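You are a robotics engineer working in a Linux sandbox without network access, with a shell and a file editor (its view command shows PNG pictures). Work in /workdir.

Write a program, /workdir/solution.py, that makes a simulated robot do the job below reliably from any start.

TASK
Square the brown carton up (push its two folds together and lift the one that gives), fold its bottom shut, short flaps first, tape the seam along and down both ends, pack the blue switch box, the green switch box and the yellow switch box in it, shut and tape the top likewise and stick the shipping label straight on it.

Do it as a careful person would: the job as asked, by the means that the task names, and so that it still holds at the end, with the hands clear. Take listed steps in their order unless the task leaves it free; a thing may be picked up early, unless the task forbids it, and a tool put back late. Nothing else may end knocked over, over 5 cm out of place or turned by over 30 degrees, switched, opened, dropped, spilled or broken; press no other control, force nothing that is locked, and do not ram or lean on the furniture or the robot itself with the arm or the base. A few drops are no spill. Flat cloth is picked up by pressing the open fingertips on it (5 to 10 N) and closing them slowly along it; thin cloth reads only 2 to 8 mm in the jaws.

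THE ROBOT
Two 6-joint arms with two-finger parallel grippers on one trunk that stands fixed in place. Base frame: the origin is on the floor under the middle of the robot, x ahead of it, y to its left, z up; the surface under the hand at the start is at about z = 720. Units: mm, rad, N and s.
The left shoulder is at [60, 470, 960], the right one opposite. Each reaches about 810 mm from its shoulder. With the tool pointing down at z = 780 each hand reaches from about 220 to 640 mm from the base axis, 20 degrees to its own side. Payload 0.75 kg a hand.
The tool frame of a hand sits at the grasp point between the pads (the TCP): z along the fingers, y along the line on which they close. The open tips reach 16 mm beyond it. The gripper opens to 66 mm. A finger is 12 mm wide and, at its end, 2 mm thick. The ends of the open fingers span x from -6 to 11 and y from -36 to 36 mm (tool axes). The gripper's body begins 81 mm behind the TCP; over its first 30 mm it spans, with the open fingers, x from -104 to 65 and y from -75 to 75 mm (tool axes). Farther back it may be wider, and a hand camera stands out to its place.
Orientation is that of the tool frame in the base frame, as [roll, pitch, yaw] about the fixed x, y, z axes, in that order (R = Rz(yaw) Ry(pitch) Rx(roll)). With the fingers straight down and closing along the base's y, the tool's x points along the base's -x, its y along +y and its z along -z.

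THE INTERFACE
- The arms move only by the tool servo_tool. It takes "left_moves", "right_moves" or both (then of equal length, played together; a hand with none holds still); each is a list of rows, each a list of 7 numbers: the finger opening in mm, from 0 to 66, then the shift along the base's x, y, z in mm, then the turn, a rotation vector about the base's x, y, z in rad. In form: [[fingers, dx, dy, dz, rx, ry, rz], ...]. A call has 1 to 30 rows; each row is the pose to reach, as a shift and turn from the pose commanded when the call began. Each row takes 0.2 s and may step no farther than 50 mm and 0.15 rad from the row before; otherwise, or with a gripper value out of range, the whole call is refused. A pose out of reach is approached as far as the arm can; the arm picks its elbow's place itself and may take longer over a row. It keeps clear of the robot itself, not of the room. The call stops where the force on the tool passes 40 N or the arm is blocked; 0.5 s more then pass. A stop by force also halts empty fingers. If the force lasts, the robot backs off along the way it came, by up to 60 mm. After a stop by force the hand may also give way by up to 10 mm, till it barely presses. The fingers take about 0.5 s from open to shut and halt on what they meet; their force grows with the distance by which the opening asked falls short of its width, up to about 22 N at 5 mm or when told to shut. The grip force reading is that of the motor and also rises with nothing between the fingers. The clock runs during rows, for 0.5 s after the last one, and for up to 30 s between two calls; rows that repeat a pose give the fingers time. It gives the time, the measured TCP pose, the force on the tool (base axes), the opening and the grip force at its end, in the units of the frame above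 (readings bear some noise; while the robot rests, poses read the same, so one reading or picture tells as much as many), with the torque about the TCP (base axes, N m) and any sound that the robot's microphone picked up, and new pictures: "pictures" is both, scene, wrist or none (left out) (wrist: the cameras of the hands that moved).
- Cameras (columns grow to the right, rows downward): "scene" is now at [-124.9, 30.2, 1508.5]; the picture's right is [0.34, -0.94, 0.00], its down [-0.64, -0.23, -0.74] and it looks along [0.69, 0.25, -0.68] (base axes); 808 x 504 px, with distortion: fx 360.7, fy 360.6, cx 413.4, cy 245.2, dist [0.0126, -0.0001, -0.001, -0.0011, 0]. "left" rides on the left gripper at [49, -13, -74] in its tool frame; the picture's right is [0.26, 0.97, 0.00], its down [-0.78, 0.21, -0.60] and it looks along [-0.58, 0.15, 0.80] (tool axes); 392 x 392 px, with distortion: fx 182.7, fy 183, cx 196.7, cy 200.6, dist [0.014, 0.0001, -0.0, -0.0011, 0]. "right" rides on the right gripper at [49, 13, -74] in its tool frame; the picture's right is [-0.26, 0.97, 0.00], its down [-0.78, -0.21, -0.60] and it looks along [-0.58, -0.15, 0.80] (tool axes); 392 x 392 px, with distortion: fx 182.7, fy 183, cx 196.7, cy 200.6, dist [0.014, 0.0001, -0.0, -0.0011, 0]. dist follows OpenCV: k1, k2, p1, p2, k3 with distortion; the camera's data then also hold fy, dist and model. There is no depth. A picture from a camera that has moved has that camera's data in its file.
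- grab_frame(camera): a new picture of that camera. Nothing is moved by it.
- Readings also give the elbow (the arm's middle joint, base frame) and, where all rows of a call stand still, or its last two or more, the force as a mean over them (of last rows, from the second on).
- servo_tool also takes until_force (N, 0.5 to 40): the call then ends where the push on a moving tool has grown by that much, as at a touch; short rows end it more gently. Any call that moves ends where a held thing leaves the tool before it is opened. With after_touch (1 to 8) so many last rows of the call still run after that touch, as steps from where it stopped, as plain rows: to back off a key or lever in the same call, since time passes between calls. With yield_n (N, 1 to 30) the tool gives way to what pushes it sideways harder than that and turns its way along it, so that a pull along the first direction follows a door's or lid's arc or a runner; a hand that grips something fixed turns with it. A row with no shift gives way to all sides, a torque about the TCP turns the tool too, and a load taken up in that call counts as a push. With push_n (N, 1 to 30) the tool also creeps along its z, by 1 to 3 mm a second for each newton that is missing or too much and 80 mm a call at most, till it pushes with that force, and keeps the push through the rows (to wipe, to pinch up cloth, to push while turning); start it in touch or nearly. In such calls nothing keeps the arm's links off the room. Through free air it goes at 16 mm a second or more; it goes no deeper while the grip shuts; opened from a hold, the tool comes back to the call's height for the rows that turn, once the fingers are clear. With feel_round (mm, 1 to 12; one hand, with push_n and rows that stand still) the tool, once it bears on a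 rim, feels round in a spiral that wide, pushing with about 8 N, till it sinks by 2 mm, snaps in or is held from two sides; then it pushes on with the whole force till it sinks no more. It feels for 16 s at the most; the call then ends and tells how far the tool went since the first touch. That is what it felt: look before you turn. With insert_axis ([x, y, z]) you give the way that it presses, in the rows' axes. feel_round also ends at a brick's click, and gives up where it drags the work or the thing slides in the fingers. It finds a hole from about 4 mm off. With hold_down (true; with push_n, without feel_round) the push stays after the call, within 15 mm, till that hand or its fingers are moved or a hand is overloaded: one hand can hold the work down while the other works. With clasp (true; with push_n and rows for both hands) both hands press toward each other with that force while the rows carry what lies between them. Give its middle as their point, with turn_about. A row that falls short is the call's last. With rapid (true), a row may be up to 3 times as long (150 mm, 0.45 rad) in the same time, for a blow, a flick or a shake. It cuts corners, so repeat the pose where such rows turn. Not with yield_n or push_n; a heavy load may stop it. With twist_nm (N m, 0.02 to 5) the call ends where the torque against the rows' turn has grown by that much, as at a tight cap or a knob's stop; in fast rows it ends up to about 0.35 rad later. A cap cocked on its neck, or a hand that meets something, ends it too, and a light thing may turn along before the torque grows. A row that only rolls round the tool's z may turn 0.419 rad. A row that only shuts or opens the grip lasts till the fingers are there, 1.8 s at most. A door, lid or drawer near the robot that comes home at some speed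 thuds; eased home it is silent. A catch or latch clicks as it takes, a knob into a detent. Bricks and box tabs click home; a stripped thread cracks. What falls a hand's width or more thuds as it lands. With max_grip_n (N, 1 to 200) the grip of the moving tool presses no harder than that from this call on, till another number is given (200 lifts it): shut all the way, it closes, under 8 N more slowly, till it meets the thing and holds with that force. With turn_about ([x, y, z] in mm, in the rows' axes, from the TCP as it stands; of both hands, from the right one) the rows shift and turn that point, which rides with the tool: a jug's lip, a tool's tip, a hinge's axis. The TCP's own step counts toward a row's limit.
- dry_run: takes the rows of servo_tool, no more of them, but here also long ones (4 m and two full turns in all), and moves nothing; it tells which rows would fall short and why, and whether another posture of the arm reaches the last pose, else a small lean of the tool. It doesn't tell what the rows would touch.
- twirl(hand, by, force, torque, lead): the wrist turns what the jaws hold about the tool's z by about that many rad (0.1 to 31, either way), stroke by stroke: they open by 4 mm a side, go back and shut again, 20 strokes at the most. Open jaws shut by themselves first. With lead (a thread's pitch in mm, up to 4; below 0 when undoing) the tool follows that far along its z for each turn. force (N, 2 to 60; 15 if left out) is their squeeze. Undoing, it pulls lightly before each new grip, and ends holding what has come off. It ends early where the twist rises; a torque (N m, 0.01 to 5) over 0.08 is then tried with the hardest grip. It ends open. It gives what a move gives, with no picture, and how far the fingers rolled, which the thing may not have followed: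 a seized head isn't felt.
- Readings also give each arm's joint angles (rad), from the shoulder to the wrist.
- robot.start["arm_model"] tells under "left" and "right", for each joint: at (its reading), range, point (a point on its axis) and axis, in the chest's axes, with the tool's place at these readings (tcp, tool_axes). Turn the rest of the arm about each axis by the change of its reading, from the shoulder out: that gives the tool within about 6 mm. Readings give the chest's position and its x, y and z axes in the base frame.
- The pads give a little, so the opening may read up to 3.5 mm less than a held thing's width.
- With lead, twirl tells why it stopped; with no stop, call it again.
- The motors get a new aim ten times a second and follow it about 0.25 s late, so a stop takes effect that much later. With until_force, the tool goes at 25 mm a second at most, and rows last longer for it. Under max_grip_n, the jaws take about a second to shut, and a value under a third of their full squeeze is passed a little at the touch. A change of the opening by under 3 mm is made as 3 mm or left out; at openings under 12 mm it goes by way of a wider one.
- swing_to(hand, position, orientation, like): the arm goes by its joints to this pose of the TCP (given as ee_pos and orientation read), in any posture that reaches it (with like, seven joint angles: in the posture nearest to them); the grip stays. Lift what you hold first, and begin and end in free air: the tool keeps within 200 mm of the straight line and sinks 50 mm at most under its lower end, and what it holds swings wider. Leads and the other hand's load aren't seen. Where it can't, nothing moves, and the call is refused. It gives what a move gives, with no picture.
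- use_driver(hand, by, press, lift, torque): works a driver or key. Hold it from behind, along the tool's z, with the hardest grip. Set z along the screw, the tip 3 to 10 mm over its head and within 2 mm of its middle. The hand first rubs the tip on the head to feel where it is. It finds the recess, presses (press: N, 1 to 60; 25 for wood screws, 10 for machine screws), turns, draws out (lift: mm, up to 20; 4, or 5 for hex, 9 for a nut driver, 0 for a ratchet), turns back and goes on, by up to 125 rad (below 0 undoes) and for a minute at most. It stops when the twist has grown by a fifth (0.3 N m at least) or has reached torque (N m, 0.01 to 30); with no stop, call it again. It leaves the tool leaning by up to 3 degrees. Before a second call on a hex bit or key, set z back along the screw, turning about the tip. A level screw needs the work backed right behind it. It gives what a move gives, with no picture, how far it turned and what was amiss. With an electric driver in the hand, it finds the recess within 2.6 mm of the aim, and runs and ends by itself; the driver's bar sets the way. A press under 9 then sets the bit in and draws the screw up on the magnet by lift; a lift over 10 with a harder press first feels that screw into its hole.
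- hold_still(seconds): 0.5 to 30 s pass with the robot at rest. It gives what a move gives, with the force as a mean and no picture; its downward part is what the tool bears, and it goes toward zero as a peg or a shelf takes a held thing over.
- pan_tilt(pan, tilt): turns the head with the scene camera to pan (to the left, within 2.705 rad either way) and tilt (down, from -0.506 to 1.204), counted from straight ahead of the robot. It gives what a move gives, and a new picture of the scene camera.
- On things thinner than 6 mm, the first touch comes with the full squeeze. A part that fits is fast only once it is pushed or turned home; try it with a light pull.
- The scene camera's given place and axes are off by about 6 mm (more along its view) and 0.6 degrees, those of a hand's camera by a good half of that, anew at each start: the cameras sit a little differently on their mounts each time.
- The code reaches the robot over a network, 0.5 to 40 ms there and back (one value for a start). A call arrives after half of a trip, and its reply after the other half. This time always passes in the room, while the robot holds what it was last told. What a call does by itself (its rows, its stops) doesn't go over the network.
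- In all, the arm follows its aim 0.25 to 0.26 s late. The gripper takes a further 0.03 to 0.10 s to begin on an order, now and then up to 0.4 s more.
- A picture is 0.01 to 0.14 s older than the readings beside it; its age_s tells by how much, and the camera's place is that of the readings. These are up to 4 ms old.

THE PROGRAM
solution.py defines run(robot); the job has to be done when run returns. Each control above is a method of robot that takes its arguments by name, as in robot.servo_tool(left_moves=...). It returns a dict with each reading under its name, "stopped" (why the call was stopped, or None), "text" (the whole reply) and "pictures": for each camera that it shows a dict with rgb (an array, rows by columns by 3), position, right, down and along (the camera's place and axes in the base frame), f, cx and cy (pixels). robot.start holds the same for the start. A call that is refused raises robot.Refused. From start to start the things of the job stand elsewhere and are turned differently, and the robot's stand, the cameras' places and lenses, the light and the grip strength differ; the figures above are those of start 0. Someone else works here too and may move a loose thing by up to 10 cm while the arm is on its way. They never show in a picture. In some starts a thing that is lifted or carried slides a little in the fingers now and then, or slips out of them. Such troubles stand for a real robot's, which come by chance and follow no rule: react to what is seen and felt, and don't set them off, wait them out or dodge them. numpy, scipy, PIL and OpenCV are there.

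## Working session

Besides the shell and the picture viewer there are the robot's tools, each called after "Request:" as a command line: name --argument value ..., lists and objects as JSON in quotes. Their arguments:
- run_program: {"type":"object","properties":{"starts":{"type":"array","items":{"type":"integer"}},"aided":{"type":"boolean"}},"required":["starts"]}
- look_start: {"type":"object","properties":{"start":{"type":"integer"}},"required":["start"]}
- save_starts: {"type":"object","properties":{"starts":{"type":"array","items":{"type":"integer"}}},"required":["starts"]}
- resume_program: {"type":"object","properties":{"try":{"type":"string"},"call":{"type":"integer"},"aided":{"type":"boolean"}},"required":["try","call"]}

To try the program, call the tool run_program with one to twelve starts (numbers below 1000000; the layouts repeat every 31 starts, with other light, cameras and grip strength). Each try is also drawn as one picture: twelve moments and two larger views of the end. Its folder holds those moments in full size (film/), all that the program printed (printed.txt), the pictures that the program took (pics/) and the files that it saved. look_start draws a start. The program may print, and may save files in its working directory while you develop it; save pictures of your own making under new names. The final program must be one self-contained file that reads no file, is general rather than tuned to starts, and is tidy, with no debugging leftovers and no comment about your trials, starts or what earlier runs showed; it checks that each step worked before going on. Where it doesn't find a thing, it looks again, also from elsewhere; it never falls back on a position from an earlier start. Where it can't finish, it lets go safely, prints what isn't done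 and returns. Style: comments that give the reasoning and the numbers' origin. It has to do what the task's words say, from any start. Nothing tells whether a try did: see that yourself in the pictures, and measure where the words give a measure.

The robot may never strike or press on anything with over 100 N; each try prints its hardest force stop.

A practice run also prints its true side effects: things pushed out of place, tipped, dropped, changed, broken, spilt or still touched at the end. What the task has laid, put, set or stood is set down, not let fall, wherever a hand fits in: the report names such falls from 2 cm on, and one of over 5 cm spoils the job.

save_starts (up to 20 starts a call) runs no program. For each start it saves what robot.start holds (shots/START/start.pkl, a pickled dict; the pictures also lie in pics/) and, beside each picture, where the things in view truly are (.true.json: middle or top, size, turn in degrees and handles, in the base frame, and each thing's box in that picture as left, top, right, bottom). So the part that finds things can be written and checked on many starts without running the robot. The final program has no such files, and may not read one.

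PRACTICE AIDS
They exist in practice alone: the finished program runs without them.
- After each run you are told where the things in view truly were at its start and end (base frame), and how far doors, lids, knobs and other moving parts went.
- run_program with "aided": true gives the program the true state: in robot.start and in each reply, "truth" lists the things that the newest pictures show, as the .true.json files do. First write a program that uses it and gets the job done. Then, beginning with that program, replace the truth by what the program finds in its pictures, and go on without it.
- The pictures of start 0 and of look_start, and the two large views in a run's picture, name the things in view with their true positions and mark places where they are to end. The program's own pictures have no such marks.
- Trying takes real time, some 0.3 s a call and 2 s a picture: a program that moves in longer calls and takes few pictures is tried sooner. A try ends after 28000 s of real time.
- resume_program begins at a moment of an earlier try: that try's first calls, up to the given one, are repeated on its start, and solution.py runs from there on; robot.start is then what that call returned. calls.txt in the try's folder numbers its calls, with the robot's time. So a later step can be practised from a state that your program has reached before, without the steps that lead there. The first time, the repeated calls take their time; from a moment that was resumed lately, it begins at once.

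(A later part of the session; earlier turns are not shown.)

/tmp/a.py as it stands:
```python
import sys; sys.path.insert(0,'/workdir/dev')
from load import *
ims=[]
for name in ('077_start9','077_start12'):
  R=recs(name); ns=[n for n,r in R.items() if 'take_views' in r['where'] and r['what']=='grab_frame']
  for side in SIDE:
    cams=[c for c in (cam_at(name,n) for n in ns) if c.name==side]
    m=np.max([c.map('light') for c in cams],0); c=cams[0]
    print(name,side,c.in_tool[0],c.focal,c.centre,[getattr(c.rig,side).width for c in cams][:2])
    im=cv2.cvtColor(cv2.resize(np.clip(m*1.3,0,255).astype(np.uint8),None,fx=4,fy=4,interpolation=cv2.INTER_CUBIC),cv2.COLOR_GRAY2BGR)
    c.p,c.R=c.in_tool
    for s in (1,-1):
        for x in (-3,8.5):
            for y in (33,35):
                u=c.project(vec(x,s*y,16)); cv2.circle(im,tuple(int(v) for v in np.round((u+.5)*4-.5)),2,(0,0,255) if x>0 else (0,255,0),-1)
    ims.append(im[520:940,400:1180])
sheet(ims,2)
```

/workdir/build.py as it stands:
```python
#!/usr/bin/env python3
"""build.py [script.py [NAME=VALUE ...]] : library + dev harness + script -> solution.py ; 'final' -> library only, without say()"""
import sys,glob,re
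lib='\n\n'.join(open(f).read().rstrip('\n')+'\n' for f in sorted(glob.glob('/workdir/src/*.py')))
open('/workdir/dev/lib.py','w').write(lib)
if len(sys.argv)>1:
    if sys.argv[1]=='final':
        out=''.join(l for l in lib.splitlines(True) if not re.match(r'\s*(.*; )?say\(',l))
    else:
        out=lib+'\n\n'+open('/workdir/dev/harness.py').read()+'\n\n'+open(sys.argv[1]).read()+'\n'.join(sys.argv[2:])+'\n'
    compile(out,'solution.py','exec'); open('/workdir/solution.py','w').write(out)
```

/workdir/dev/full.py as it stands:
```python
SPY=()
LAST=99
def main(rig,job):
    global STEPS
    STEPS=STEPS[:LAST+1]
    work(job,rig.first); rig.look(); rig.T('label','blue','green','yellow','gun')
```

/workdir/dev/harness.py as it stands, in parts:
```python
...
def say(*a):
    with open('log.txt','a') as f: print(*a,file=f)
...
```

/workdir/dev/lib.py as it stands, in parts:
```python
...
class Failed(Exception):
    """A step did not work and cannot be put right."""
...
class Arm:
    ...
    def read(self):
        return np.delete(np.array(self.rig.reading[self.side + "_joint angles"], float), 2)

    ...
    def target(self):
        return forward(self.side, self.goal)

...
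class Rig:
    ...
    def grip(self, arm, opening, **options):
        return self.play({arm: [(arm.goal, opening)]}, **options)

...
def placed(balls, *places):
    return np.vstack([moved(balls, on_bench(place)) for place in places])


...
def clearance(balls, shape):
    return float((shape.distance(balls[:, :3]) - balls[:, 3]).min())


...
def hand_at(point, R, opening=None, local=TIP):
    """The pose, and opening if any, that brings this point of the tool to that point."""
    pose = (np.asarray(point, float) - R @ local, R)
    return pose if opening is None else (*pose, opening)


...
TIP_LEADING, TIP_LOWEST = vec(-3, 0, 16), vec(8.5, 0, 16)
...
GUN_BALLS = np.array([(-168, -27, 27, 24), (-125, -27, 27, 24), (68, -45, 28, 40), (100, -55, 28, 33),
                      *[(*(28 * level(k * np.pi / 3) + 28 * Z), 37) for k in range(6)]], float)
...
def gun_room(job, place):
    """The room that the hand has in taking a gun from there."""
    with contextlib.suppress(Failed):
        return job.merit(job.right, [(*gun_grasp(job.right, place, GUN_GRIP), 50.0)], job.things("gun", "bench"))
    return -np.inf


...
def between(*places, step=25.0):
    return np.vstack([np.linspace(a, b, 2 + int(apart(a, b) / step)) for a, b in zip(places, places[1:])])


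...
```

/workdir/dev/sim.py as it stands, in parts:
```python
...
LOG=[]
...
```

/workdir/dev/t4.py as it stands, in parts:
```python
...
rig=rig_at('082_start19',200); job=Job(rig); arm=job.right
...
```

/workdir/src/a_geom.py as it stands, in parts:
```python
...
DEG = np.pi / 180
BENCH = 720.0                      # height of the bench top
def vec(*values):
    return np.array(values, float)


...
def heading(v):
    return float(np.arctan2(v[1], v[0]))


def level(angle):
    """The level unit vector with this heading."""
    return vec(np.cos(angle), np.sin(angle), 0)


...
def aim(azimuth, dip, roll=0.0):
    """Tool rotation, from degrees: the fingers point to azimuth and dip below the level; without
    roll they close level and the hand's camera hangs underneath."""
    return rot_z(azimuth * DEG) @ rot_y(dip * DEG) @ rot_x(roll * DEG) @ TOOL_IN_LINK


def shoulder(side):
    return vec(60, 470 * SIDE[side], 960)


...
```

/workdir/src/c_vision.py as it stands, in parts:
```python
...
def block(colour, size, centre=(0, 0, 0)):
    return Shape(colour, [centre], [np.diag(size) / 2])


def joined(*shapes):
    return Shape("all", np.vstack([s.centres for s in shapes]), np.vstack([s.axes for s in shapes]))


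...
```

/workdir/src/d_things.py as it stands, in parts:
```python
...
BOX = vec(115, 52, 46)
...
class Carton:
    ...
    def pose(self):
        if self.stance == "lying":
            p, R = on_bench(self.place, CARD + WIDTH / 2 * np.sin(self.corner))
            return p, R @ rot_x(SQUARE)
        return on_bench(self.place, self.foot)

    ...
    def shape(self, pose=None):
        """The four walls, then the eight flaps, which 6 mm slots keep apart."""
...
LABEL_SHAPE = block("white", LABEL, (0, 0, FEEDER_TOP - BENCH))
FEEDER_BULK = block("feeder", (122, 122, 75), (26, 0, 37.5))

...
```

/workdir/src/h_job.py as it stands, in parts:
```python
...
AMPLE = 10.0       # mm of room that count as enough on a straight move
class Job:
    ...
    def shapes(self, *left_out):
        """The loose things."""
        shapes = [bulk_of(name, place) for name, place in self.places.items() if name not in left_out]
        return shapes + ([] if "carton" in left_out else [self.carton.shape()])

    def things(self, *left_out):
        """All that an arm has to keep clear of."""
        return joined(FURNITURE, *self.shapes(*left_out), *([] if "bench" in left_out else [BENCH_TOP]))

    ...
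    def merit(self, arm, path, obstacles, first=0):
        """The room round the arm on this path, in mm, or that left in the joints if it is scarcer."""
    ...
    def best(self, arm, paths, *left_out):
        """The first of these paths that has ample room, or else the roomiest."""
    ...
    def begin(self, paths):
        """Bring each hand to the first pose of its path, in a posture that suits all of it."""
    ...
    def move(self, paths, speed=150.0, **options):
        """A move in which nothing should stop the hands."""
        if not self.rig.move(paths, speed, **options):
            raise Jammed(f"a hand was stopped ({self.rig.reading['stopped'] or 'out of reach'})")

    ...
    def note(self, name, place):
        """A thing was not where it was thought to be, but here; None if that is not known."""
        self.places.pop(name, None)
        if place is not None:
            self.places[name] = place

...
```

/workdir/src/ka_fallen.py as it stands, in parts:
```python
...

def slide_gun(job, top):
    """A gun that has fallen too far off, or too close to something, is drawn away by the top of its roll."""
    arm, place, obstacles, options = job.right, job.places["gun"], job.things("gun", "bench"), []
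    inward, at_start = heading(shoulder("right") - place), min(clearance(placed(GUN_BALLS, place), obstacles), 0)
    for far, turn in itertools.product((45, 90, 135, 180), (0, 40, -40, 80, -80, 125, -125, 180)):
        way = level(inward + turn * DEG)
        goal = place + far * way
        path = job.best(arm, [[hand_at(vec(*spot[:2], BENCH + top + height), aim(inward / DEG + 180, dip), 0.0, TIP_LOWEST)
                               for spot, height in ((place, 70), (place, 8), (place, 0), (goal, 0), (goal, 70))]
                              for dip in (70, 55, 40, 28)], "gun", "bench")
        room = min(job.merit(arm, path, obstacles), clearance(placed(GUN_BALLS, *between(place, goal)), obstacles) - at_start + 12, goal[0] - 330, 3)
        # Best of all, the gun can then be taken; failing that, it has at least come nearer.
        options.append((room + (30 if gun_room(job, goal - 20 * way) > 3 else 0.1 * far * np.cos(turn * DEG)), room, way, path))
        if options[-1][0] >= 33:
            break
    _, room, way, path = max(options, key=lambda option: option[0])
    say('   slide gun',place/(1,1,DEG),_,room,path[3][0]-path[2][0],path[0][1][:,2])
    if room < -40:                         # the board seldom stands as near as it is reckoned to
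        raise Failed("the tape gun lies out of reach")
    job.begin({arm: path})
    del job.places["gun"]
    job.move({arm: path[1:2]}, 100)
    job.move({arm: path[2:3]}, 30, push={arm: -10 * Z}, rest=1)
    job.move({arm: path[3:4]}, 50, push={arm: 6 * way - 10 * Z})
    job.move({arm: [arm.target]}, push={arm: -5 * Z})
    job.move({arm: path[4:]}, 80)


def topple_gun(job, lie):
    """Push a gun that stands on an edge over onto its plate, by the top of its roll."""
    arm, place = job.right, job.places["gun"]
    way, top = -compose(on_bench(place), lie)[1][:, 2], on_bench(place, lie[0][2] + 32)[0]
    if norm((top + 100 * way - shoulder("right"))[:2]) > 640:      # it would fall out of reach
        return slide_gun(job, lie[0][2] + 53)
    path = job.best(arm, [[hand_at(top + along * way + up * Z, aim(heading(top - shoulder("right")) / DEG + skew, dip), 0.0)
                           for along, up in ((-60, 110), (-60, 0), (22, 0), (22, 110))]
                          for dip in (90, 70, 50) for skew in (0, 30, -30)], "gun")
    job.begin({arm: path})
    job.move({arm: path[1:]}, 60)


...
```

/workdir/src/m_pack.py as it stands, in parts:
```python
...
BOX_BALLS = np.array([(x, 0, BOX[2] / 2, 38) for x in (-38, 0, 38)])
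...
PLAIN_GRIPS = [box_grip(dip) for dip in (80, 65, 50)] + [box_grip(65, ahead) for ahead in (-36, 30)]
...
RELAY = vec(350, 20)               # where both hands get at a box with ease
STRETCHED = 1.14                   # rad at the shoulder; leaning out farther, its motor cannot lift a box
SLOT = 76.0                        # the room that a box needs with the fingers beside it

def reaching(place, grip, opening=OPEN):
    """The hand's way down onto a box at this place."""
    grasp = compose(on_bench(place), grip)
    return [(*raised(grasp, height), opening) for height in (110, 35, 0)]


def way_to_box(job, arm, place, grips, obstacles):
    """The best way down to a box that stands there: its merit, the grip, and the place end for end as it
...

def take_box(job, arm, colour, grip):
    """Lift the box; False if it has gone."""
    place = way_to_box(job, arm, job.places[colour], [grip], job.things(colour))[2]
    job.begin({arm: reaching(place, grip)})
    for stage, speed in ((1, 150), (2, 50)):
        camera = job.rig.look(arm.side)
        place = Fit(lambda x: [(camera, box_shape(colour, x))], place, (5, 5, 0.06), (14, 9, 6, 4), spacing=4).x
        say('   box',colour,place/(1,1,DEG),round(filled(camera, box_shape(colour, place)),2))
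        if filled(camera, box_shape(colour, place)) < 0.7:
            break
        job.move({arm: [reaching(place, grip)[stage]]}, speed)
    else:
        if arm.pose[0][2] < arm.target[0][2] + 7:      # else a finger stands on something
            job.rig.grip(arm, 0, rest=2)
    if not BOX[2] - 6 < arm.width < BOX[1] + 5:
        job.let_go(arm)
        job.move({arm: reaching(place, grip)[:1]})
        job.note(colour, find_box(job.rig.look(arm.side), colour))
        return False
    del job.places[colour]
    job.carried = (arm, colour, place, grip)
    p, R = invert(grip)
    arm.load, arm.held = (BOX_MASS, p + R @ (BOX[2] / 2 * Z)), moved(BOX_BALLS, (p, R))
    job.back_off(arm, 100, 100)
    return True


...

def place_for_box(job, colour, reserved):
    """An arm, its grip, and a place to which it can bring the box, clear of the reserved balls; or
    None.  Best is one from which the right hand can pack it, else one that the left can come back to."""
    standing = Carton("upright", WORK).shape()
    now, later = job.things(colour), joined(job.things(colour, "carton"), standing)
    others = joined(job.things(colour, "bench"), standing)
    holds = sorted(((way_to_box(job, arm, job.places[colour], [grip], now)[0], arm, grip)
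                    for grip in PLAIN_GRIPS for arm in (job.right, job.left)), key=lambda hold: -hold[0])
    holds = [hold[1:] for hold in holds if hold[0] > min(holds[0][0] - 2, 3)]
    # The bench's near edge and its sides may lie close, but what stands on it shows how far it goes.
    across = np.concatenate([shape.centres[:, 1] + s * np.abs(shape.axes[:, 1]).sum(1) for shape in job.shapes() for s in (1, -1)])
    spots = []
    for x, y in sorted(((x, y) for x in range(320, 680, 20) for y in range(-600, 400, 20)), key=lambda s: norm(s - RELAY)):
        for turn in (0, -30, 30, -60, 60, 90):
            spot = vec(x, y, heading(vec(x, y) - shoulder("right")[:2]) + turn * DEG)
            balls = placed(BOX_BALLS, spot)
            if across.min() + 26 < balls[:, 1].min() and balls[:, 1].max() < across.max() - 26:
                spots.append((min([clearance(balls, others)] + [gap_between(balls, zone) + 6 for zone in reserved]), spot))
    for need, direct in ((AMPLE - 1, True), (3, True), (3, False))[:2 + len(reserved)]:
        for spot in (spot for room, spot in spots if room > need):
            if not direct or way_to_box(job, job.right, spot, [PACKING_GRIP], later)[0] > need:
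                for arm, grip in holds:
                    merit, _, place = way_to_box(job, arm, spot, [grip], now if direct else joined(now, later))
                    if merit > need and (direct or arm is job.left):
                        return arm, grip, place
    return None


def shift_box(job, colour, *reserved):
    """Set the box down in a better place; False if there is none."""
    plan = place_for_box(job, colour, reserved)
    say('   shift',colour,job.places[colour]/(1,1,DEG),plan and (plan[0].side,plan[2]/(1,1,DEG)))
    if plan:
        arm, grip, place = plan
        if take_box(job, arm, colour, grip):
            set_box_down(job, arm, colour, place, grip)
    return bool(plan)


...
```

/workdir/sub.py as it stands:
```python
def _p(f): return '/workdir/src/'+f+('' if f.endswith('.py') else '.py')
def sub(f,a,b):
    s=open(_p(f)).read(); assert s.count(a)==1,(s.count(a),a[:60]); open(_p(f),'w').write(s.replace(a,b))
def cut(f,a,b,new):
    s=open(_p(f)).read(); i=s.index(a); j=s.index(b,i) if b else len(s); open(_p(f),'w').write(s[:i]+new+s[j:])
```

```bash
cd /workdir && cat > e.py <<'EOF'
from sub import *
sub('d_things.py','FEEDER_BULK = block("feeder", (122, 122, 75), (26, 0, 37.5))','FEEDER_BULK = joined(block("feeder", (122, 122, 75), (26, 0, 37.5)), LABEL_SHAPE)')
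cut('ka_fallen.py','def slide_gun(job, top):','def topple_gun','''def slide_gun(job, top):
    drag(job, [job.right], "gun", GUN_BALLS, top, 10.0, shoulder("right"), lambda place: gun_room(job, place) > 3)


''')
open('/workdir/src/h_job.py','a').write('''

def drag(job, arms, name, balls, top, press, toward, will_do):
    """Draw a thing that lies too far off, or too close to something, away by a fingertip that presses
    on its top.  Best is a place that will do for taking it; failing that, one nearer to `toward`."""
    place, obstacles, options = job.places[name], job.things(name, "bench"), []
    at_start = min(clearance(placed(balls, place), obstacles), 0)
    for far, turn, arm in itertools.product((45, 90, 135, 180), (0, 40, -40, 80, -80, 125, -125, 180), arms):
        way = level(heading(toward[:2] - place[:2]) + turn * DEG)
        goal = place + far * way
        path = job.best(arm, [[hand_at(vec(*spot[:2], BENCH + top + height), aim(heading(place - shoulder(arm.side)) / DEG, dip), 0.0, TIP_LOWEST)
                               for spot, height in ((place, 70), (place, 8), (place, 0), (goal, 0), (goal, 70))]
                              for dip in (70, 55, 40, 28)], name, "bench")
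        room = min(job.merit(arm, path, obstacles), clearance(placed(balls, *between(place, goal)), obstacles) - at_start + 12, goal[0] - 330, 3)
        reached = goal - 20 * way          # the soft arm and the slipping finger lose that much
        options.append((room + (30 if will_do(reached) else 0.1 * far * np.cos(turn * DEG)), room, arm, way, path, reached))
        if options[-1][0] >= 33:
            break
    _, room, arm, way, path, reached = max(options, key=lambda option: option[0])
    say('   drag',name,place/(1,1,DEG),_,room,arm.side,path[3][0]-path[2][0],path[0][1][:,2])
    if room < -40:                         # the board seldom stands as near as it is reckoned to
        raise Failed(f"the {name} lies out of reach")
    job.begin({arm: path})
    job.note(name, None)
    job.move({arm: path[1:2]}, 100)
    job.move({arm: path[2:3]}, 30, push={arm: -press * Z}, rest=1)
    job.move({arm: path[3:4]}, 50, push={arm: press * (0.6 * way - Z)})
    job.move({arm: [arm.target]}, push={arm: -0.5 * press * Z})
    job.move({arm: path[4:]}, 80)
    return reached
''')
sub('m_pack.py','''def take_box(job, arm, colour, grip):
    """Lift the box; False if it has gone."""
    place = way_to_box(job, arm, job.places[colour], [grip], job.things(colour))[2]
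    job.begin({arm: reaching(place, grip)})
    for stage, speed in ((1, 150), (2, 50)):
''','''def on_the_bench(job):
    """A test of a box's place.  The bench's sides may lie close, but what stands on it shows how far it goes."""
    across = np.concatenate([shape.centres[:, 1] + s * np.abs(shape.axes[:, 1]).sum(1) for shape in job.shapes() for s in (1, -1)])
    return lambda place: all(across.min() + 26 < y < across.max() - 26 for y in placed(BOX_BALLS, place)[:, 1])


def drag_box(job, colour):
    obstacles, safe = job.things(colour), on_the_bench(job)
    job.places[colour] = drag(job, job.rig.arms, colour, BOX_BALLS, BOX[2], 5.0, RELAY, lambda place: safe(place) and any(
        way_to_box(job, arm, place, PLAIN_GRIPS, obstacles)[0] >= AMPLE for arm in job.rig.arms))


def take_box(job, arm, colour, grip):
    """Lift the box; False if it has gone, or had to be drawn into the open first."""
    room, _, place = way_to_box(job, arm, job.places[colour], [grip], job.things(colour))
    say('   box room',room)
    if room < HEMMED_IN:
        return drag_box(job, colour)
    job.begin({arm: reaching(place, grip)})
    for stage, options in ((1, {}), (2, {"speed": 50, "until_force": 20})):
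''')
sub('m_pack.py','''        job.move({arm: [reaching(place, grip)[stage]]}, speed)
    else:
        if arm.pose[0][2] < arm.target[0][2] + 7:      # else a finger stands on something
            job.rig.grip(arm, 0, rest=2)
''','''        if not job.rig.move({arm: [reaching(place, grip)[stage]]}, **options) or arm.pose[0][2] > arm.target[0][2] + 7:
            job.move({arm: reaching(place, grip)[:1]})     # a finger has come down on something
            return drag_box(job, colour)
    else:
        job.rig.grip(arm, 0, rest=2)
''')
sub('m_pack.py','''    # The bench's near edge and its sides may lie close, but what stands on it shows how far it goes.
    across = np.concatenate([shape.centres[:, 1] + s * np.abs(shape.axes[:, 1]).sum(1) for shape in job.shapes() for s in (1, -1)])
    spots = []
''','''    safe, spots = on_the_bench(job), []
''')
sub('m_pack.py','''            if across.min() + 26 < balls[:, 1].min() and balls[:, 1].max() < across.max() - 26:''','''            if safe(spot):''')
sub('m_pack.py','''SLOT = 76.0 ''','''HEMMED_IN = -6.0                   # mm of room; the balls that stand for the fingers are about that much too large
SLOT = 76.0 ''')
EOF
python3 e.py; cat dev/a.py | head -60; grep -n "def joined" -A6 src/c_vision.py; grep -n "def heading" -A3 src/a_geom.py
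```

```text
from sim import *
ims=[]
for s in eval(sys.argv[1]):
    job=fake(s); LOG.clear(); t=time.time(); first=[(job.carton.shape(),(220,220,220))]+[(bulk_of(c,job.places[c]),(220,220,220)) for c in BOXES]
    try:
        for k in range(7):
            if room_made(job): break
            job.park()
        ims.append(draw(job,str(s),first))
        square_up(job,24); stand_up(job,'inverted'); job.park()
        for half in (0,1):
            fold_short_flaps(job); fold_long_flaps(job); job.park(job.right); job.cur=None; LOG.append('FAILED? gun room %.0f'%gun_room(job,job.places['gun'])) if gun_room(job,job.places['gun'])<5 else 0; take_gun(job); run_tape(job,1); job.park(job.left); put_gun_back(job); taped(job)
            if half: break
            move_carton(job,LAID_DOWN); job.park(); stand_up(job,'upright')
            for c,x in zip(BOXES,(-27,27,0)):
                job.park()
                for _ in range(4):
                    if way_to_box(job, job.right, job.places[c], [PACKING_GRIP], job.things(c))[0] > 2: break
                    if not shift_box(job,c): raise Failed('noplace '+c)
                    job.park()
                lib.take_box(job,job.right,c,PACKING_GRIP); put_in(job,x)
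            job.park()
        lib.label_seen=lambda job,place,*a:place
        stick_label(job)
    except Failed as e: LOG.append('FAILED '+str(e)+' '+str([f.name for f in traceback.extract_tb(e.__traceback__)][1:4]))
    import re
    print(s,round(time.time()-t),sum('slide' in l for l in LOG),re.sub(r'\.\d| (?= )|[(),\']','','|'.join(l.strip() for l in LOG if l.split()[0] in('shift','FAILED','FAILED?')).replace('array','').replace('. ',' ').replace('.,',','))[:420],'\n    ',' '.join(x for x in report(job,2).split() if 'gun' not in x.split('.')[0] or 'furn' not in x),flush=True)
sheet(ims,4,f'/workdir/v/{sys.argv[2]}.png')
150:def joined(*shapes):
151-    return Shape("all", np.vstack([s.centres for s in shapes]), np.vstack([s.axes for s in shapes]))
152-
153-
154-def find_edges(camera, colour, pixels, normals, reach):
155-    """Along each normal, where the colour ends.  Ends against black are the arms in the way."""
156-    steps = np.arange(-reach - 3, reach + 3.01, 0.5)
63:def heading(v):
64-    return float(np.arctan2(v[1], v[0]))
65-
66-
```

```bash
cd /workdir && cat dev/sim.py | cut -c1-220 | head -70
```

```text
"""offline: plans the whole job on a layout with a robot that just follows"""
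from lay import *
import lib,time,traceback
LOG=[]
def say(*a): LOG.append(' '.join(str(x) for x in a))
lib.say=say
class F: share=0.9
class FakeFit:
    def __init__(s,scene,start,*a,**k): s.x=np.array(start,float); s.share=.9; s.misses=np.zeros(9); s.expected=9
def where():
    fs=[f.name for f in traceback.extract_stack()[:-2] if f.filename.endswith('lib.py')]
    return [f for f in fs if f not in('play','move','swing','grip','<lambda>','<listcomp>','<dictcomp>','back_off','let_go','go','roll','squeeze')]
def fake(s):
    job=layout(s); rig=job.rig; rig.tight={}
    lib.Fit=FakeFit; lib.filled=lambda *a:1.0; lib.refit=lambda c,carton,*a,**k:(carton,F); lib.tape_contrast=lambda *a:1
    lib.gun_in_hand=lambda job,*a:(lib.hold_gun(job.right),np.zeros(4))[1]
    rig.reading=dict(rig.reading); rig.look=lambda name='scene':None; rig.call=lambda *a,**k:{}
    job.carton_stayed=lambda:True; job.find_carton=lambda *a,**k:job.carton; job.look_round=lambda:job.park(); lib.find_gun=lambda c:job.gun_home
    def play(rows,push=None,rest=0,**k):
        w=where(); key=w[-1] if w[-1] not in('travel',) else None
        for arm,steps in rows.items():
            o=[b for b in rig.arms if b is not arm][0]
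            if key:
                for i,(q,op) in enumerate(steps):
                    held=arm.held; arm.held=held[:10] if len(held)==30 else held; b=arm_balls(arm,q,op); arm.held=held; vals={'arms':gap_between(b,arm_balls(o,rows[o][i][0] if o in rows else o.goal,rows[o][i][1] if o in 
                    for n,p in job.places.items():
                        if not(n in key or (n in BOXES and 'box' in key and n==getattr(job,'cur',None))): vals[n]=clearance(b,bulk_of(n,p))
                    for n,v in vals.items(): kk=(key,arm.side[0],n); rig.tight[kk]=min(rig.tight.get(kk,99),v)
            arm.goal,arm.opening=steps[-1]
            rig.reading[arm.side+'_joint angles']=np.insert(arm.goal-arm.offset,2,0).tolist()
            rig.reading[arm.side+'_grip_width']=max(arm.opening,22 if any('gun' in x for x in w) else 52 if any('box' in x for x in w) else 2)
        if 'run_tape' in w: rig.sounds+=['rip']
        return True
    rig.play=play
    for n in('take_box',):
        def tb(job,arm,colour,grips,_f=ORIG): job.cur=colour; return _f(job,arm,colour,grips)
        lib.take_box=tb
    return job
ORIG=lib.take_box
def report(job,lim=6):
    return ' '.join(f'{k[0]}.{k[1]}.{k[2]}:{v:.0f}' for k,v in job.rig.tight.items() if v<lim)
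```

```bash
cd /workdir && python3 - <<'EOF'
s=open('dev/a.py').read()
s=s.replace("""    print(s,round(time.time()-t),sum('slide' in l for l in LOG),re.sub(""","""    print(s,'rooms',[round(float(l.split()[-1])) for l in LOG if 'box room' in l and float(l.split()[-1])<6],'plan',[l.split()[1] for l in LOG if l.split()[0]=='room'],[l for l in LOG if 'drag' in l or 'FAILED' in l],flush=True); continue
    print(s,round(time.time()-t),sum('slide' in l for l in LOG),re.sub(""")
open('dev/a2.py','w').write(s)
EOF
python3 build.py; (python3 dev/a2.py "range(0,16)" b > /tmp/o1 2>&1 & python3 dev/a2.py "range(16,31)" c > /tmp/o2 2>&1; wait); cat /tmp/o1 /tmp/o2 | tr -d "'" | cut -c1-250
```

```text
0 rooms [4] plan [4.1, 1.5, 0.1] []
1 rooms [] plan [1.6, 0.1] [FAILED? gun room 3, FAILED? gun room 3]
2 rooms [] plan [4.3, 1.3, 0.2] []
3 rooms [] plan [5.6, 2.6, 0.4] []
4 rooms [4] plan [4.3, 1.3, 0.1] [FAILED? gun room 3, FAILED? gun room 3]
5 rooms [] plan [6.4, 3.4, 3.3, 0.8] []
6 rooms [] plan [4.5, 1.5, 0.4] []
7 rooms [] plan [4.9, 1.9, 1.7, 0.4] []
8 rooms [] plan [4.2, 1.2, 0.2] []
9 rooms [] plan [4.2, 1.2, 0.2] []
10 rooms [] plan [4.7, 1.7, 0.1] []
11 rooms [] plan [4.4, 1.4, 1.0] []
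12 rooms [] plan [7.8, 4.8, 1.8, 0.0] []
13 rooms [4] plan [1.4, 0.3] []
14 rooms [4] plan [4.2, 1.2, 0.1] []
15 rooms [] plan [4.2, 1.2, 0.1] []
16 rooms [] plan [2.0, 1.8, 0.4] []
17 rooms [] plan [4.2, 1.2, 0.2] []
18 rooms [] plan [1.4, 0.2] []
19 rooms [] plan [4.6, 1.6, 1.5, 0.4] []
20 rooms [] plan [2.9, 0.6] []
21 rooms [] plan [1.7, 0.7] []
22 rooms [1] plan [0.9] []
23 rooms [] plan [5.9, 2.9, 2.5, 2.1, 0.2] [FAILED? gun room 4, FAILED? gun room 4]
24 rooms [3] plan [5.6, 2.6, 0.4] []
25 rooms [] plan [1.5, 0.2] []
26 rooms [] plan [4.2, 1.3, 0.1] []
27 rooms [] plan [4.3, 1.3, 0.1] []
28 rooms [] plan [5.5, 2.5, 0.3] []
29 rooms [] plan [4.8, 1.8, 0.2] [FAILED? gun room 3, FAILED? gun room 3]
30 rooms [] plan [1.7, 0.1] [FAILED? gun room 5, FAILED? gun room 5]
```

```bash
cd /workdir && cat > e.py <<'EOF'
from sub import *
sub('m_pack.py','HEMMED_IN = -6.0 ','HEMMED_IN = -2.0 ')
EOF
python3 e.py; python3 build.py dev/full.py LAST=6
```

```text
(no output)
```

Request:
resume_program --try "099_start135" --call 360 --aided true

```text
start 135: the program ran to its end; ended at 793 s after 61 calls; force stops 0; side effects: none; picture: runs/103_start135/film.png
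truly, at the start (base frame, mm): blue switch box middle [439.0, 13.0, 743.0], turned 10.0 degrees; brown carton inside top [444.0, -153.0, 803.0], turned -119.0 degrees; green switch box middle [345.0, 145.0, 743.0], turned -9.0 degrees; yellow switch box middle [458.0, 154.0, 743.0], turned -88.0 degrees; shipping label middle [582.0, 130.0, 795.0], turned -108.0 degrees; brown carton back bottom flap middle [326.0, -270.0, 731.0], turned to 0.0 degrees (shut 90.0, open 0.0); brown carton front bottom flap middle [403.0, -130.0, 722.0], turned to 0.0 degrees (shut 90.0, open 0.0); brown carton left bottom flap middle [421.0, -106.0, 728.0], turned to 0.0 degrees (shut 90.0, open 0.0); brown carton back wall middle [406.0, -314.0, 731.0], turned to 178.0 degrees (shut 90.0, open 0.0); brown carton left wall middle [498.0, -148.0, 728.0], turned to 2.0 degrees (shut 90.0, open 0.0); brown carton back top flap middle [485.0, -359.0, 731.0], turned to 0.1 degrees (shut 90.0, open 0.0); brown carton front top flap middle [563.0, -219.0, 722.0], turned to 0.0 degrees (shut 90.0, open 0.0); brown carton left top flap middle [574.0, -191.0, 728.0], turned to 0.0 degrees (shut 90.0, open 0.0); label feeder middle [607.0, 122.0, 757.0], turned -108.0 degrees; red tape gun middle [588.0, -497.0, 749.0], turned 14.0 degrees
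truly, at the end (base frame, mm): brown carton middle [476.0, -166.0, 772.0], turned -71.0 degrees; blue switch box middle [379.0, -109.0, 750.0], turned -162.0 degrees; green switch box middle [439.0, -265.0, 750.0], turned -163.0 degrees; yellow switch box middle [408.0, -189.0, 747.0], turned -161.0 degrees; shipping label middle [582.0, 130.0, 795.0], turned -108.0 degrees; brown carton right top flap middle [436.0, -297.0, 860.0], turned to -0.0 degrees (shut 90.0, open 0.0); brown carton back top flap middle [321.0, -216.0, 864.0], turned to 0.7 degrees (shut 90.0, open 0.0); brown carton right wall middle [435.0, -297.0, 772.0], turned to 91.3 degrees (shut 90.0, open 0.0)
truly, parts that move: brown carton back bottom flap turns from 90 (shut) to 0 (open) degrees: 0 at the start, 0 to 90 on the way, 90 at the end; brown carton front bottom flap turns from 90 (shut) to 0 (open) degrees: 0 at the start, 0 to 90.1 on the way, 90.1 at the end; brown carton left bottom flap turns from 90 (shut) to 0 (open) degrees: 0 at the start, 0 to 89.8 on the way, 89.8 at the end; brown carton back wall turns from 90 (shut) to 0 (open) degrees: 178 at the start, 88.7 to 178 on the way, 88.7 at the end; brown carton left wall turns from 90 (shut) to 0 (open) degrees: 2 at the start, 2 to 91.3 on the way, 91.3 at the end; brown carton back top flap turns from 90 (shut) to 0 (open) degrees: 0.1 at the start, 0.1 to 0.7 on the way, 0.7 at the end; brown carton front top flap turns from 90 (shut) to 0 (open) degrees: 0 at the start, -1.5 to 0 on the way, -1.5 at the end; brown carton left top flap turns from 90 (shut) to 0 (open) degrees: 0 at the start, 0 to 0 on the way, 0 at the end
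```

```bash
cd /workdir && grep -v "T#\|found\|gun?" runs/103_start135/log.txt | cut -c1-150 | head -70
```

```text
match 0.0
resumed /workdir/runs/099_start135 360
== STEP 6 packing the boxes call 360
   inside blue [-80.   9.  27.]
   inside green [86. 13. 28.]
   shift yellow [485.8  93.7  96.9] ('left', array([340. ,  20. ,  60.3]))
   box room -4.8023459890298685
   drag yellow [485.8  93.7  96.9] 33 3 left [-44.1   9.    0. ] [ 0.3 -0.2 -0.9]
#368 drag.begin L 492 90 839 e 2 0 1 a0 F -3 4 0 w0 |  
#369 drag_box.drag L 492 91 775 e 2 1 -1 a0 F 0 0 0 w0 |  
#370 drag_box.drag L 490 91 769 e -0 1 1 a0 F -4 4 14 w0 |  
#371 drag_box.drag L 449 100 769 e 3 1 1 a0 F 5 -3 4 w0 |  
#372 drag_box.drag L 447 100 770 e 1 1 1 a0 F 4 -2 2 w0 |  
#373 drag_box.drag L 446 99 839 e -0 -0 1 a0 F 0 -0 -2 w0 |  
   inside blue [-80.   9.  27.]
   inside green [86. 13. 29.]
   shift yellow [446.7 102.3  98. ] ('left', array([340. ,  20. ,  60.3]))
   box room 10.0
#381 take_box.begin L 445 100 855 e -2 -2 -2 a1 F -0 1 -0 w66 |  
   box yellow [445.6 101.1  97.5] 1.0
#383 t_box.take_box L 447 101 781 e 1 -1 -1 a0 F 1 -1 1 w66 |  
   box yellow [445.7 101.4  97.5] 1.0
#385 t_box.take_box L 446 101 747 e 0 -1 -0 a0 F 1 -1 1 w66 |  
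#386 t_box.take_box L 446 101 747 e 0 -1 -0 a0 F -2 2 4 w52 |  
#387 e_box.back_off L 446 102 849 e 0 0 2 a0 F 1 -2 -5 w52 |  
#389 x.set_box_down L 340 22 763 e 0 2 1 a0 F 1 -0 -1 w52 |  
   tight 390 ift_box.set_box_down l furn -15 arms 86 things 99
#390 x.set_box_down L 339 23 745 e -1 2 -2 a0 F -1 1 1 w52 |  
#391 ox_down.let_go L 339 24 744 e -1 3 -3 a1 F -2 4 2 w66 |  
#392 _down.back_off L 339 19 838 e -1 -1 1 a0 F -1 -0 -2 w66 |  
   inside blue [-81.   9.  27.]
   inside green [85. 13. 28.]
   box room 10.0
   box yellow [341.9  24.6  60.7] 1.0
#402 _next.take_box R 356 50 782 e -1 -0 -0 a0 F -1 1 2 w66 |  
   box yellow [341.2  24.6  60.8] 1.0
#404 _next.take_box R 355 49 745 e -1 -1 -2 a1 F -2 -3 1 w66 |  
#405 _next.take_box R 356 51 746 e -0 -0 -1 a0 F -0 -2 2 w52 |  
#406 e_box.back_off R 354 51 850 e -1 0 3 a0 F 1 1 -4 w52 |  
#410 ck_next.put_in R 443 -173 765 e -1 -1 -1 a0 F -0 1 -0 w52 |  
   tight 411 pack_next.put_in r furn -7 arms 656 things 231
#411 ck_next.put_in R 443 -174 753 e -1 -1 -1 a0 F -0 -0 -0 w52 |  
#412 put_in.let_go R 443 -174 752 e -1 -2 -2 a0 F -1 -1 1 w61 |  
#413 ck_next.put_in R 444 -174 955 e -0 -2 1 a0 F -0 0 -3 w61 |  
#418 k_inside.begin R 403 -184 934 e 0 2 1 a0 F 3 2 1 w66 |  
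   inside blue [-80.  10.  27.]
   inside green [85. 11. 29.]
   inside yellow [ 3.  9. 28.]
      blue 421 [379.0, -109.0, 750.0] -162.0 0
      green 421 [439.0, -265.0, 750.0] -163.0 0
      label feeder 418 [607.0, 122.0, 757.0] -108.0 0
      shipping label 421 [582.0, 130.0, 795.0] -108.0 0
      yellow 421 [408.0, -189.0, 747.0] -161.0 0
calls 421 sim 793 real 164 cpu 20
```

```bash
cd /workdir && cat > e.py <<'EOF'
from sub import *
sub('m_pack.py','''    room, _, place = way_to_box(job, arm, job.places[colour], [grip], job.things(colour))
    say('   box room',room)
    if room < HEMMED_IN:
        return drag_box(job, colour)
''','''    place = way_to_box(job, arm, job.places[colour], [grip], job.things(colour))[2]
''')
sub('m_pack.py','''            return drag_box(job, colour)
''','''            drag_box(job, colour)
            return False
''')
sub('m_pack.py','''def place_for_box(job, colour, reserved):
    """An arm, its grip, and a place to which it can bring the box, clear of the reserved balls; or
    None.  Best is one from which the right hand can pack it, else one that the left can come back to."""''','''def place_for_box(job, colour, holds, reserved):
    """One of these arms and grips, and a place to which it can bring the box, clear of the reserved balls; or
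    None.  Best is one from which the right hand can pack it, else one that the left can come back to."""''')
sub('m_pack.py','''    holds = sorted(((way_to_box(job, arm, job.places[colour], [grip], now)[0], arm, grip)
                    for grip in PLAIN_GRIPS for arm in (job.right, job.left)), key=lambda hold: -hold[0])
    holds = [hold[1:] for hold in holds if hold[0] > min(holds[0][0] - 2, 3)]
''','')
sub('m_pack.py','''    plan = place_for_box(job, colour, reserved)
''','''    holds = sorted(((way_to_box(job, arm, job.places[colour], [grip], job.things(colour))[0], arm, grip)
                    for grip in PLAIN_GRIPS for arm in (job.right, job.left)), key=lambda hold: -hold[0])
    if holds[0][0] < HEMMED_IN:
        drag_box(job, colour)
        return True
    plan = place_for_box(job, colour, [hold[1:] for hold in holds if hold[0] > min(holds[0][0] - 2, 3)], reserved)
''')
EOF
python3 e.py; python3 build.py; cat dev/u6.py; ls -la /tmp/gunpics.pkl; sed -n 1,207p src/c_vision.py
```

```text
from load import *
import lib,sys
lib.say=lambda *a:None
out=[]
for d in sorted(glob.glob('/workdir/runs/099*')+glob.glob('/workdir/runs/095*')+glob.glob('/workdir/runs/093*')):
    run=os.path.basename(d); R=recs(run)
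    for n,r in R.items():
        if r['what']=='grab_frame' and 'gun_in_hand' in r['where']:
            t=[t for t in r.get('truth') or [] if 'gun' in t['name']]
            if not t or not os.path.exists(f'{d}/state_{n:03d}.pkl'): continue
            rig=rig_at(run,n)
            out.append((run,n,r['where'],rig.right.pose,rig.right.point,t[0]))
    _c=sys.modules['load']._c; _c.clear()
pickle.dump(out,open('/tmp/gunpics.pkl','wb')); print(len(out)); print(out[3])
-rw-r--r-- 1 agent agent 411923 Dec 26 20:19 /tmp/gunpics.pkl
# ----------------------------------------------------------------------------------------------
# Seeing.  Things are sets of blocks of known size; their outlines are fitted to colour edges.
# ----------------------------------------------------------------------------------------------
# Colour as (log R/G, log G/B), which shading hardly changes, and its spread over lights and cameras.
HUES = {"carton": ((0.22, 0.37), 0.13), "blue": ((-0.62, -0.68), 0.38), "green": ((-0.95, 0.62), 0.42),
        "yellow": ((0.22, 1.3), 0.5), "red": ((1.0, 0.12), 0.38), "roll": ((0.42, 0.72), 0.2)}


class Camera:
    """A picture and where it was taken from."""

    def __init__(self, picture, rig, name):
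        self.name, self.rgb, self.maps = name, picture["rgb"], {}
        self.focal, self.centre = vec(picture["f"], picture["fy"]), vec(picture["cx"], picture["cy"])
        self.lens = np.array(picture["dist"], float)
        u, _, v = np.linalg.svd(np.column_stack([picture["right"], picture["down"], picture["along"]]))
        self.given = (np.array(picture["position"], float), u @ v)
        if name == "scene":
            self.place(rig.head)
        else:
            arm = getattr(rig, name)
            self.joints = arm.read()
            self.in_tool = compose(invert(forward(name, self.joints)), self.given)
            self.place(arm.mount, arm.offset)

    def place(self, error, offset=None):
        """Put the camera where these errors of its mount and of the arm's joints have it."""
        p, R = self.given if offset is None else self.in_tool
        self.p, self.R = p + error[:3], from_rotvec(error[3:]) @ R
        if offset is not None:
            self.p, self.R = compose(forward(self.name, self.joints + offset), (self.p, self.R))
        return self

    def _distort(self, xy):
        x, y, (k1, k2, p1, p2, k3) = xy[..., 0], xy[..., 1], self.lens
        r2 = np.minimum(x * x + y * y, 9)
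        gain = 1 + r2 * (k1 + r2 * (k2 + r2 * k3))
        return np.stack([x * gain + 2 * p1 * x * y + p2 * (r2 + 2 * x * x),
                         y * gain + 2 * p2 * x * y + p1 * (r2 + 2 * y * y)], -1)

    def project(self, points):
        local = (np.asarray(points, float) - self.p) @ self.R
        return self._distort(local[..., :2] / np.maximum(local[..., 2:], 1e-3)) * self.focal + self.centre

    def rays(self, pixels):
        wanted = (np.asarray(pixels, float) - self.centre) / self.focal
        xy = wanted
        for _ in range(4):
            xy = xy + wanted - self._distort(xy)
        return np.concatenate([xy, np.ones_like(xy[..., :1])], -1) @ self.R.T

    def shows(self, pixels, rim=3):
        size = vec(*self.rgb.shape[1::-1])
        return ((pixels >= rim) & (pixels <= size - 1 - rim)).all(-1)

    def map(self, name):
        """Brightness ("light"), or how like a named colour each pixel is, from 0 to 1."""
        if name not in self.maps:
            if name == "light":
                result = self.rgb.max(2)
            elif name == "white":          # measured against the brightest patches in view
                light = cv2.GaussianBlur(self.rgb.min(2).astype(np.float32), (0, 0), 0.6)
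                result = np.clip(light / np.percentile(light, 90), 0, 1.2)
            elif name == "votes":          # for brown or against; black, the robot in the way, has none
                result = (2 * np.clip(1.3 * self.map("carton"), 0, 1) - 1) * (self.map("light") > 80)
            elif name == "pink":           # red, even where its gloss mirrors a lamp
                result = np.clip(self.map("hue") @ np.float32((4, -3)), 0, 1)
            elif name == "hue":
                logs = np.log(cv2.GaussianBlur(self.rgb.astype(np.float32), (0, 0), 0.6) + 8)
                result = logs[..., :2] - logs[..., 1:]
            else:
                hue, spread = HUES[name]
                away = self.map("hue") - np.float32(hue)
                if name == "yellow":           # only too little blue sets it apart from brown
                    away = np.dstack([2.5 * away[..., 0], np.minimum(away[..., 1], 0)])
                result = np.clip(1.2 - np.linalg.norm(away, axis=-1) / (2 * spread), 0, 1)
            self.maps[name] = result.astype(np.float32)
        return self.maps[name]

    def sample(self, name, pixels):
        pixels = np.clip(pixels, -10, 2000).astype(np.float32)
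        flat = pixels.ndim == 2
        values = cv2.remap(self.map(name), pixels[None] if flat else pixels, None, cv2.INTER_LINEAR)
        return values[0] if flat else values

    def at(self, name, points):
        return self.sample(name, self.project(points))


class Shape:
    """Blocks of one colour: centres, and axes as columns that are half a side long."""

    def __init__(self, colour, centres, axes):
        self.colour, self.centres, self.axes = colour, np.array(centres, float), np.array(axes, float)

    def posed(self, pose):
        return Shape(self.colour, pose[0] + self.centres @ pose[1].T, pose[1] @ self.axes)

    def points(self, block, local):
        return self.centres[block] + np.einsum("nij,nj->ni", self.axes[block], local)

    def depth(self, origin, rays):
        """How far along each ray the shape is met; infinite where it is missed."""
        back = np.linalg.inv(self.axes)
        start = np.einsum("nij,nj->ni", back, origin - self.centres)
        way = np.einsum("nij,mj->mni", back, rays)
        way = np.where(np.abs(way) < 1e-12, 1e-12, way)
        a, b = (-1 - start) / way, (1 - start) / way
        enter, leave = np.minimum(a, b).max(-1), np.maximum(a, b).min(-1)
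        return np.where((enter < leave) & (enter > 0), enter, np.inf).min(1)

    def distance(self, points):
        """From each point to the nearest block; below 0 inside it."""
        half = np.linalg.norm(self.axes, axis=1)
        local = np.einsum("nij,...ni->...nj", self.axes / half[:, None], points[..., None, :] - self.centres)
        beyond = np.abs(local) - half
        return (np.linalg.norm(np.maximum(beyond, 0), axis=-1) + np.minimum(beyond.max(-1), 0)).min(-1)

    def outline(self, camera, spacing=8.0):
        """Points of the outline in the picture: their block, place in it, pixel and outward normal."""
        blocks, places, tangents = [], [], []
        eyes = np.linalg.solve(self.axes, (camera.p - self.centres)[..., None])[..., 0]
        for n, eye in enumerate(eyes):
            for k, i, j in ((0, 1, 2), (1, 2, 0), (2, 0, 1)):
                half = norm(self.axes[n][:, k])
                count = int(2 * half / spacing)
                for si, sj in ((1, 1), (1, -1), (-1, 1), (-1, -1)):
                    if count and (si * eye[i] > 1) != (sj * eye[j] > 1):
                        local = np.empty((count, 3))
                        local[:, k], local[:, i], local[:, j] = (np.arange(count) + 0.5) / count * 2 - 1, si, sj
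                        blocks += [n] * count
                        places.append(local)
                        tangents.append(np.tile(self.axes[n][:, k] / half, (count, 1)))
        blocks, places = np.array(blocks), np.vstack(places)
        points = self.points(blocks, places)
        pixels = camera.project(points)
        normals = (camera.project(points + np.vstack(tangents)) - pixels)[:, ::-1] * (1, -1)
        inward = camera.project(points + 0.01 * (self.centres[blocks] - points)) - pixels
        normals *= (-np.sign((inward * normals).sum(1)) / (np.linalg.norm(normals, axis=1) + 1e-9))[:, None]
        keep = ((points - camera.p) @ camera.R[:, 2] > 20) & camera.shows(pixels)
        for out in (0.15, 2.5):            # an edge with more of the shape just beyond it shows no contrast
            keep[keep] = np.isinf(self.depth(camera.p, camera.rays(pixels[keep] + out * normals[keep])))
        return blocks[keep], places[keep], pixels[keep], normals[keep]


def block(colour, size, centre=(0, 0, 0)):
    return Shape(colour, [centre], [np.diag(size) / 2])


def joined(*shapes):
    return Shape("all", np.vstack([s.centres for s in shapes]), np.vstack([s.axes for s in shapes]))


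def find_edges(camera, colour, pixels, normals, reach):
    """Along each normal, where the colour ends.  Ends against black are the arms in the way."""
    steps = np.arange(-reach - 3, reach + 3.01, 0.5)
    line = pixels[:, None] + normals[:, None] * steps[None, :, None]
    light, shown = camera.sample("light", line), camera.shows(line, 0)
    kernel = np.float32([[0.4, 0.6, 0.8, 1, 1, 1, 0, -1, -1, -1, -0.8, -0.6, -0.4]]) / 4.8
    drop = cv2.filter2D(camera.sample(colour, line), -1, kernel)[:, 6:-6]
    drop = drop * shown[:, 12:] * shown[:, :-12]
    if colour not in ("red", "pink"):          # the red parts of the gun are rimmed with black
        drop = drop * (light[:, 12:] > np.maximum(0.5 * light[:, :-12], 45))
    steps = steps[6:-6]
    best = np.argmax(drop * (1 - 0.4 * (steps / reach) ** 2), 1)
    inner, row = np.clip(best, 1, len(steps) - 2), np.arange(len(best))
    a, b, c = drop[row, inner - 1], drop[row, inner], drop[row, inner + 1]
    fine = np.clip(0.5 * (a - c) / np.minimum(a - 2 * b + c, -1e-6), -1, 1)
    return steps[inner] + 0.5 * fine, (b > 0.25) & (best == inner) & (a > 0) & (c > 0)


class Fit:
    """Adjusts numbers till the outlines of scene(numbers), a list of (camera, shape), lie on the
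    pictures' edges.  `spread` is how far each number may well be from `prior`."""

    def __init__(self, scene, start, spread, reaches=(16, 10, 6, 4, 3), prior=None, spacing=8.0):
        x, spread = np.array(start, float), np.array(spread, float)
        prior = x.copy() if prior is None else np.array(prior, float)
        for reach in reaches:
            matches, self.expected = [], 0
            for camera, shape in scene(x):
                blocks, places, pixels, normals = shape.outline(camera, spacing)
                if len(pixels):
                    self.expected += len(pixels)
                    away, found = find_edges(camera, shape.colour, pixels, normals, reach)
                    pixels = pixels + normals * away[:, None]
                    blocks, places, pixels, normals = blocks[found], places[found], pixels[found], normals[found]
                matches.append((blocks, places, pixels, normals))

            def misses(numbers):
                return np.concatenate([((camera.project(shape.points(b, local)) - pixels) * normals).sum(1)
                                       for (camera, shape), (b, local, pixels, normals) in zip(scene(numbers), matches)])

            miss = misses(x)
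            slope = np.stack([(misses(x + step * 1e-3) - miss) * 1e3 for step in np.diag(spread)], 1)
            scale, change = max(reach / 5, 0.6), np.zeros(len(x))
            for round_ in range(8):        # false matches fade out by their weights
                weight = (1 + ((miss + slope @ change) / (scale * (3 if round_ < 2 else 1.5))) ** 2) ** -2 / (2 * scale) ** 2
                normal = slope.T @ (slope * weight[:, None]) + np.eye(len(x))
                change = -np.linalg.solve(normal, slope.T @ (weight * miss) + (x - prior) / spread)
            x = x + change * spread
        self.x, self.matches = x, matches
        self.doubt = np.sqrt(np.diag(np.linalg.inv(normal))) * spread
        self.misses = miss + slope @ change
        self.hits = int((np.abs(self.misses) < 1.2).sum())
        self.share = self.hits / max(self.expected, 1)
        scene(x)
```

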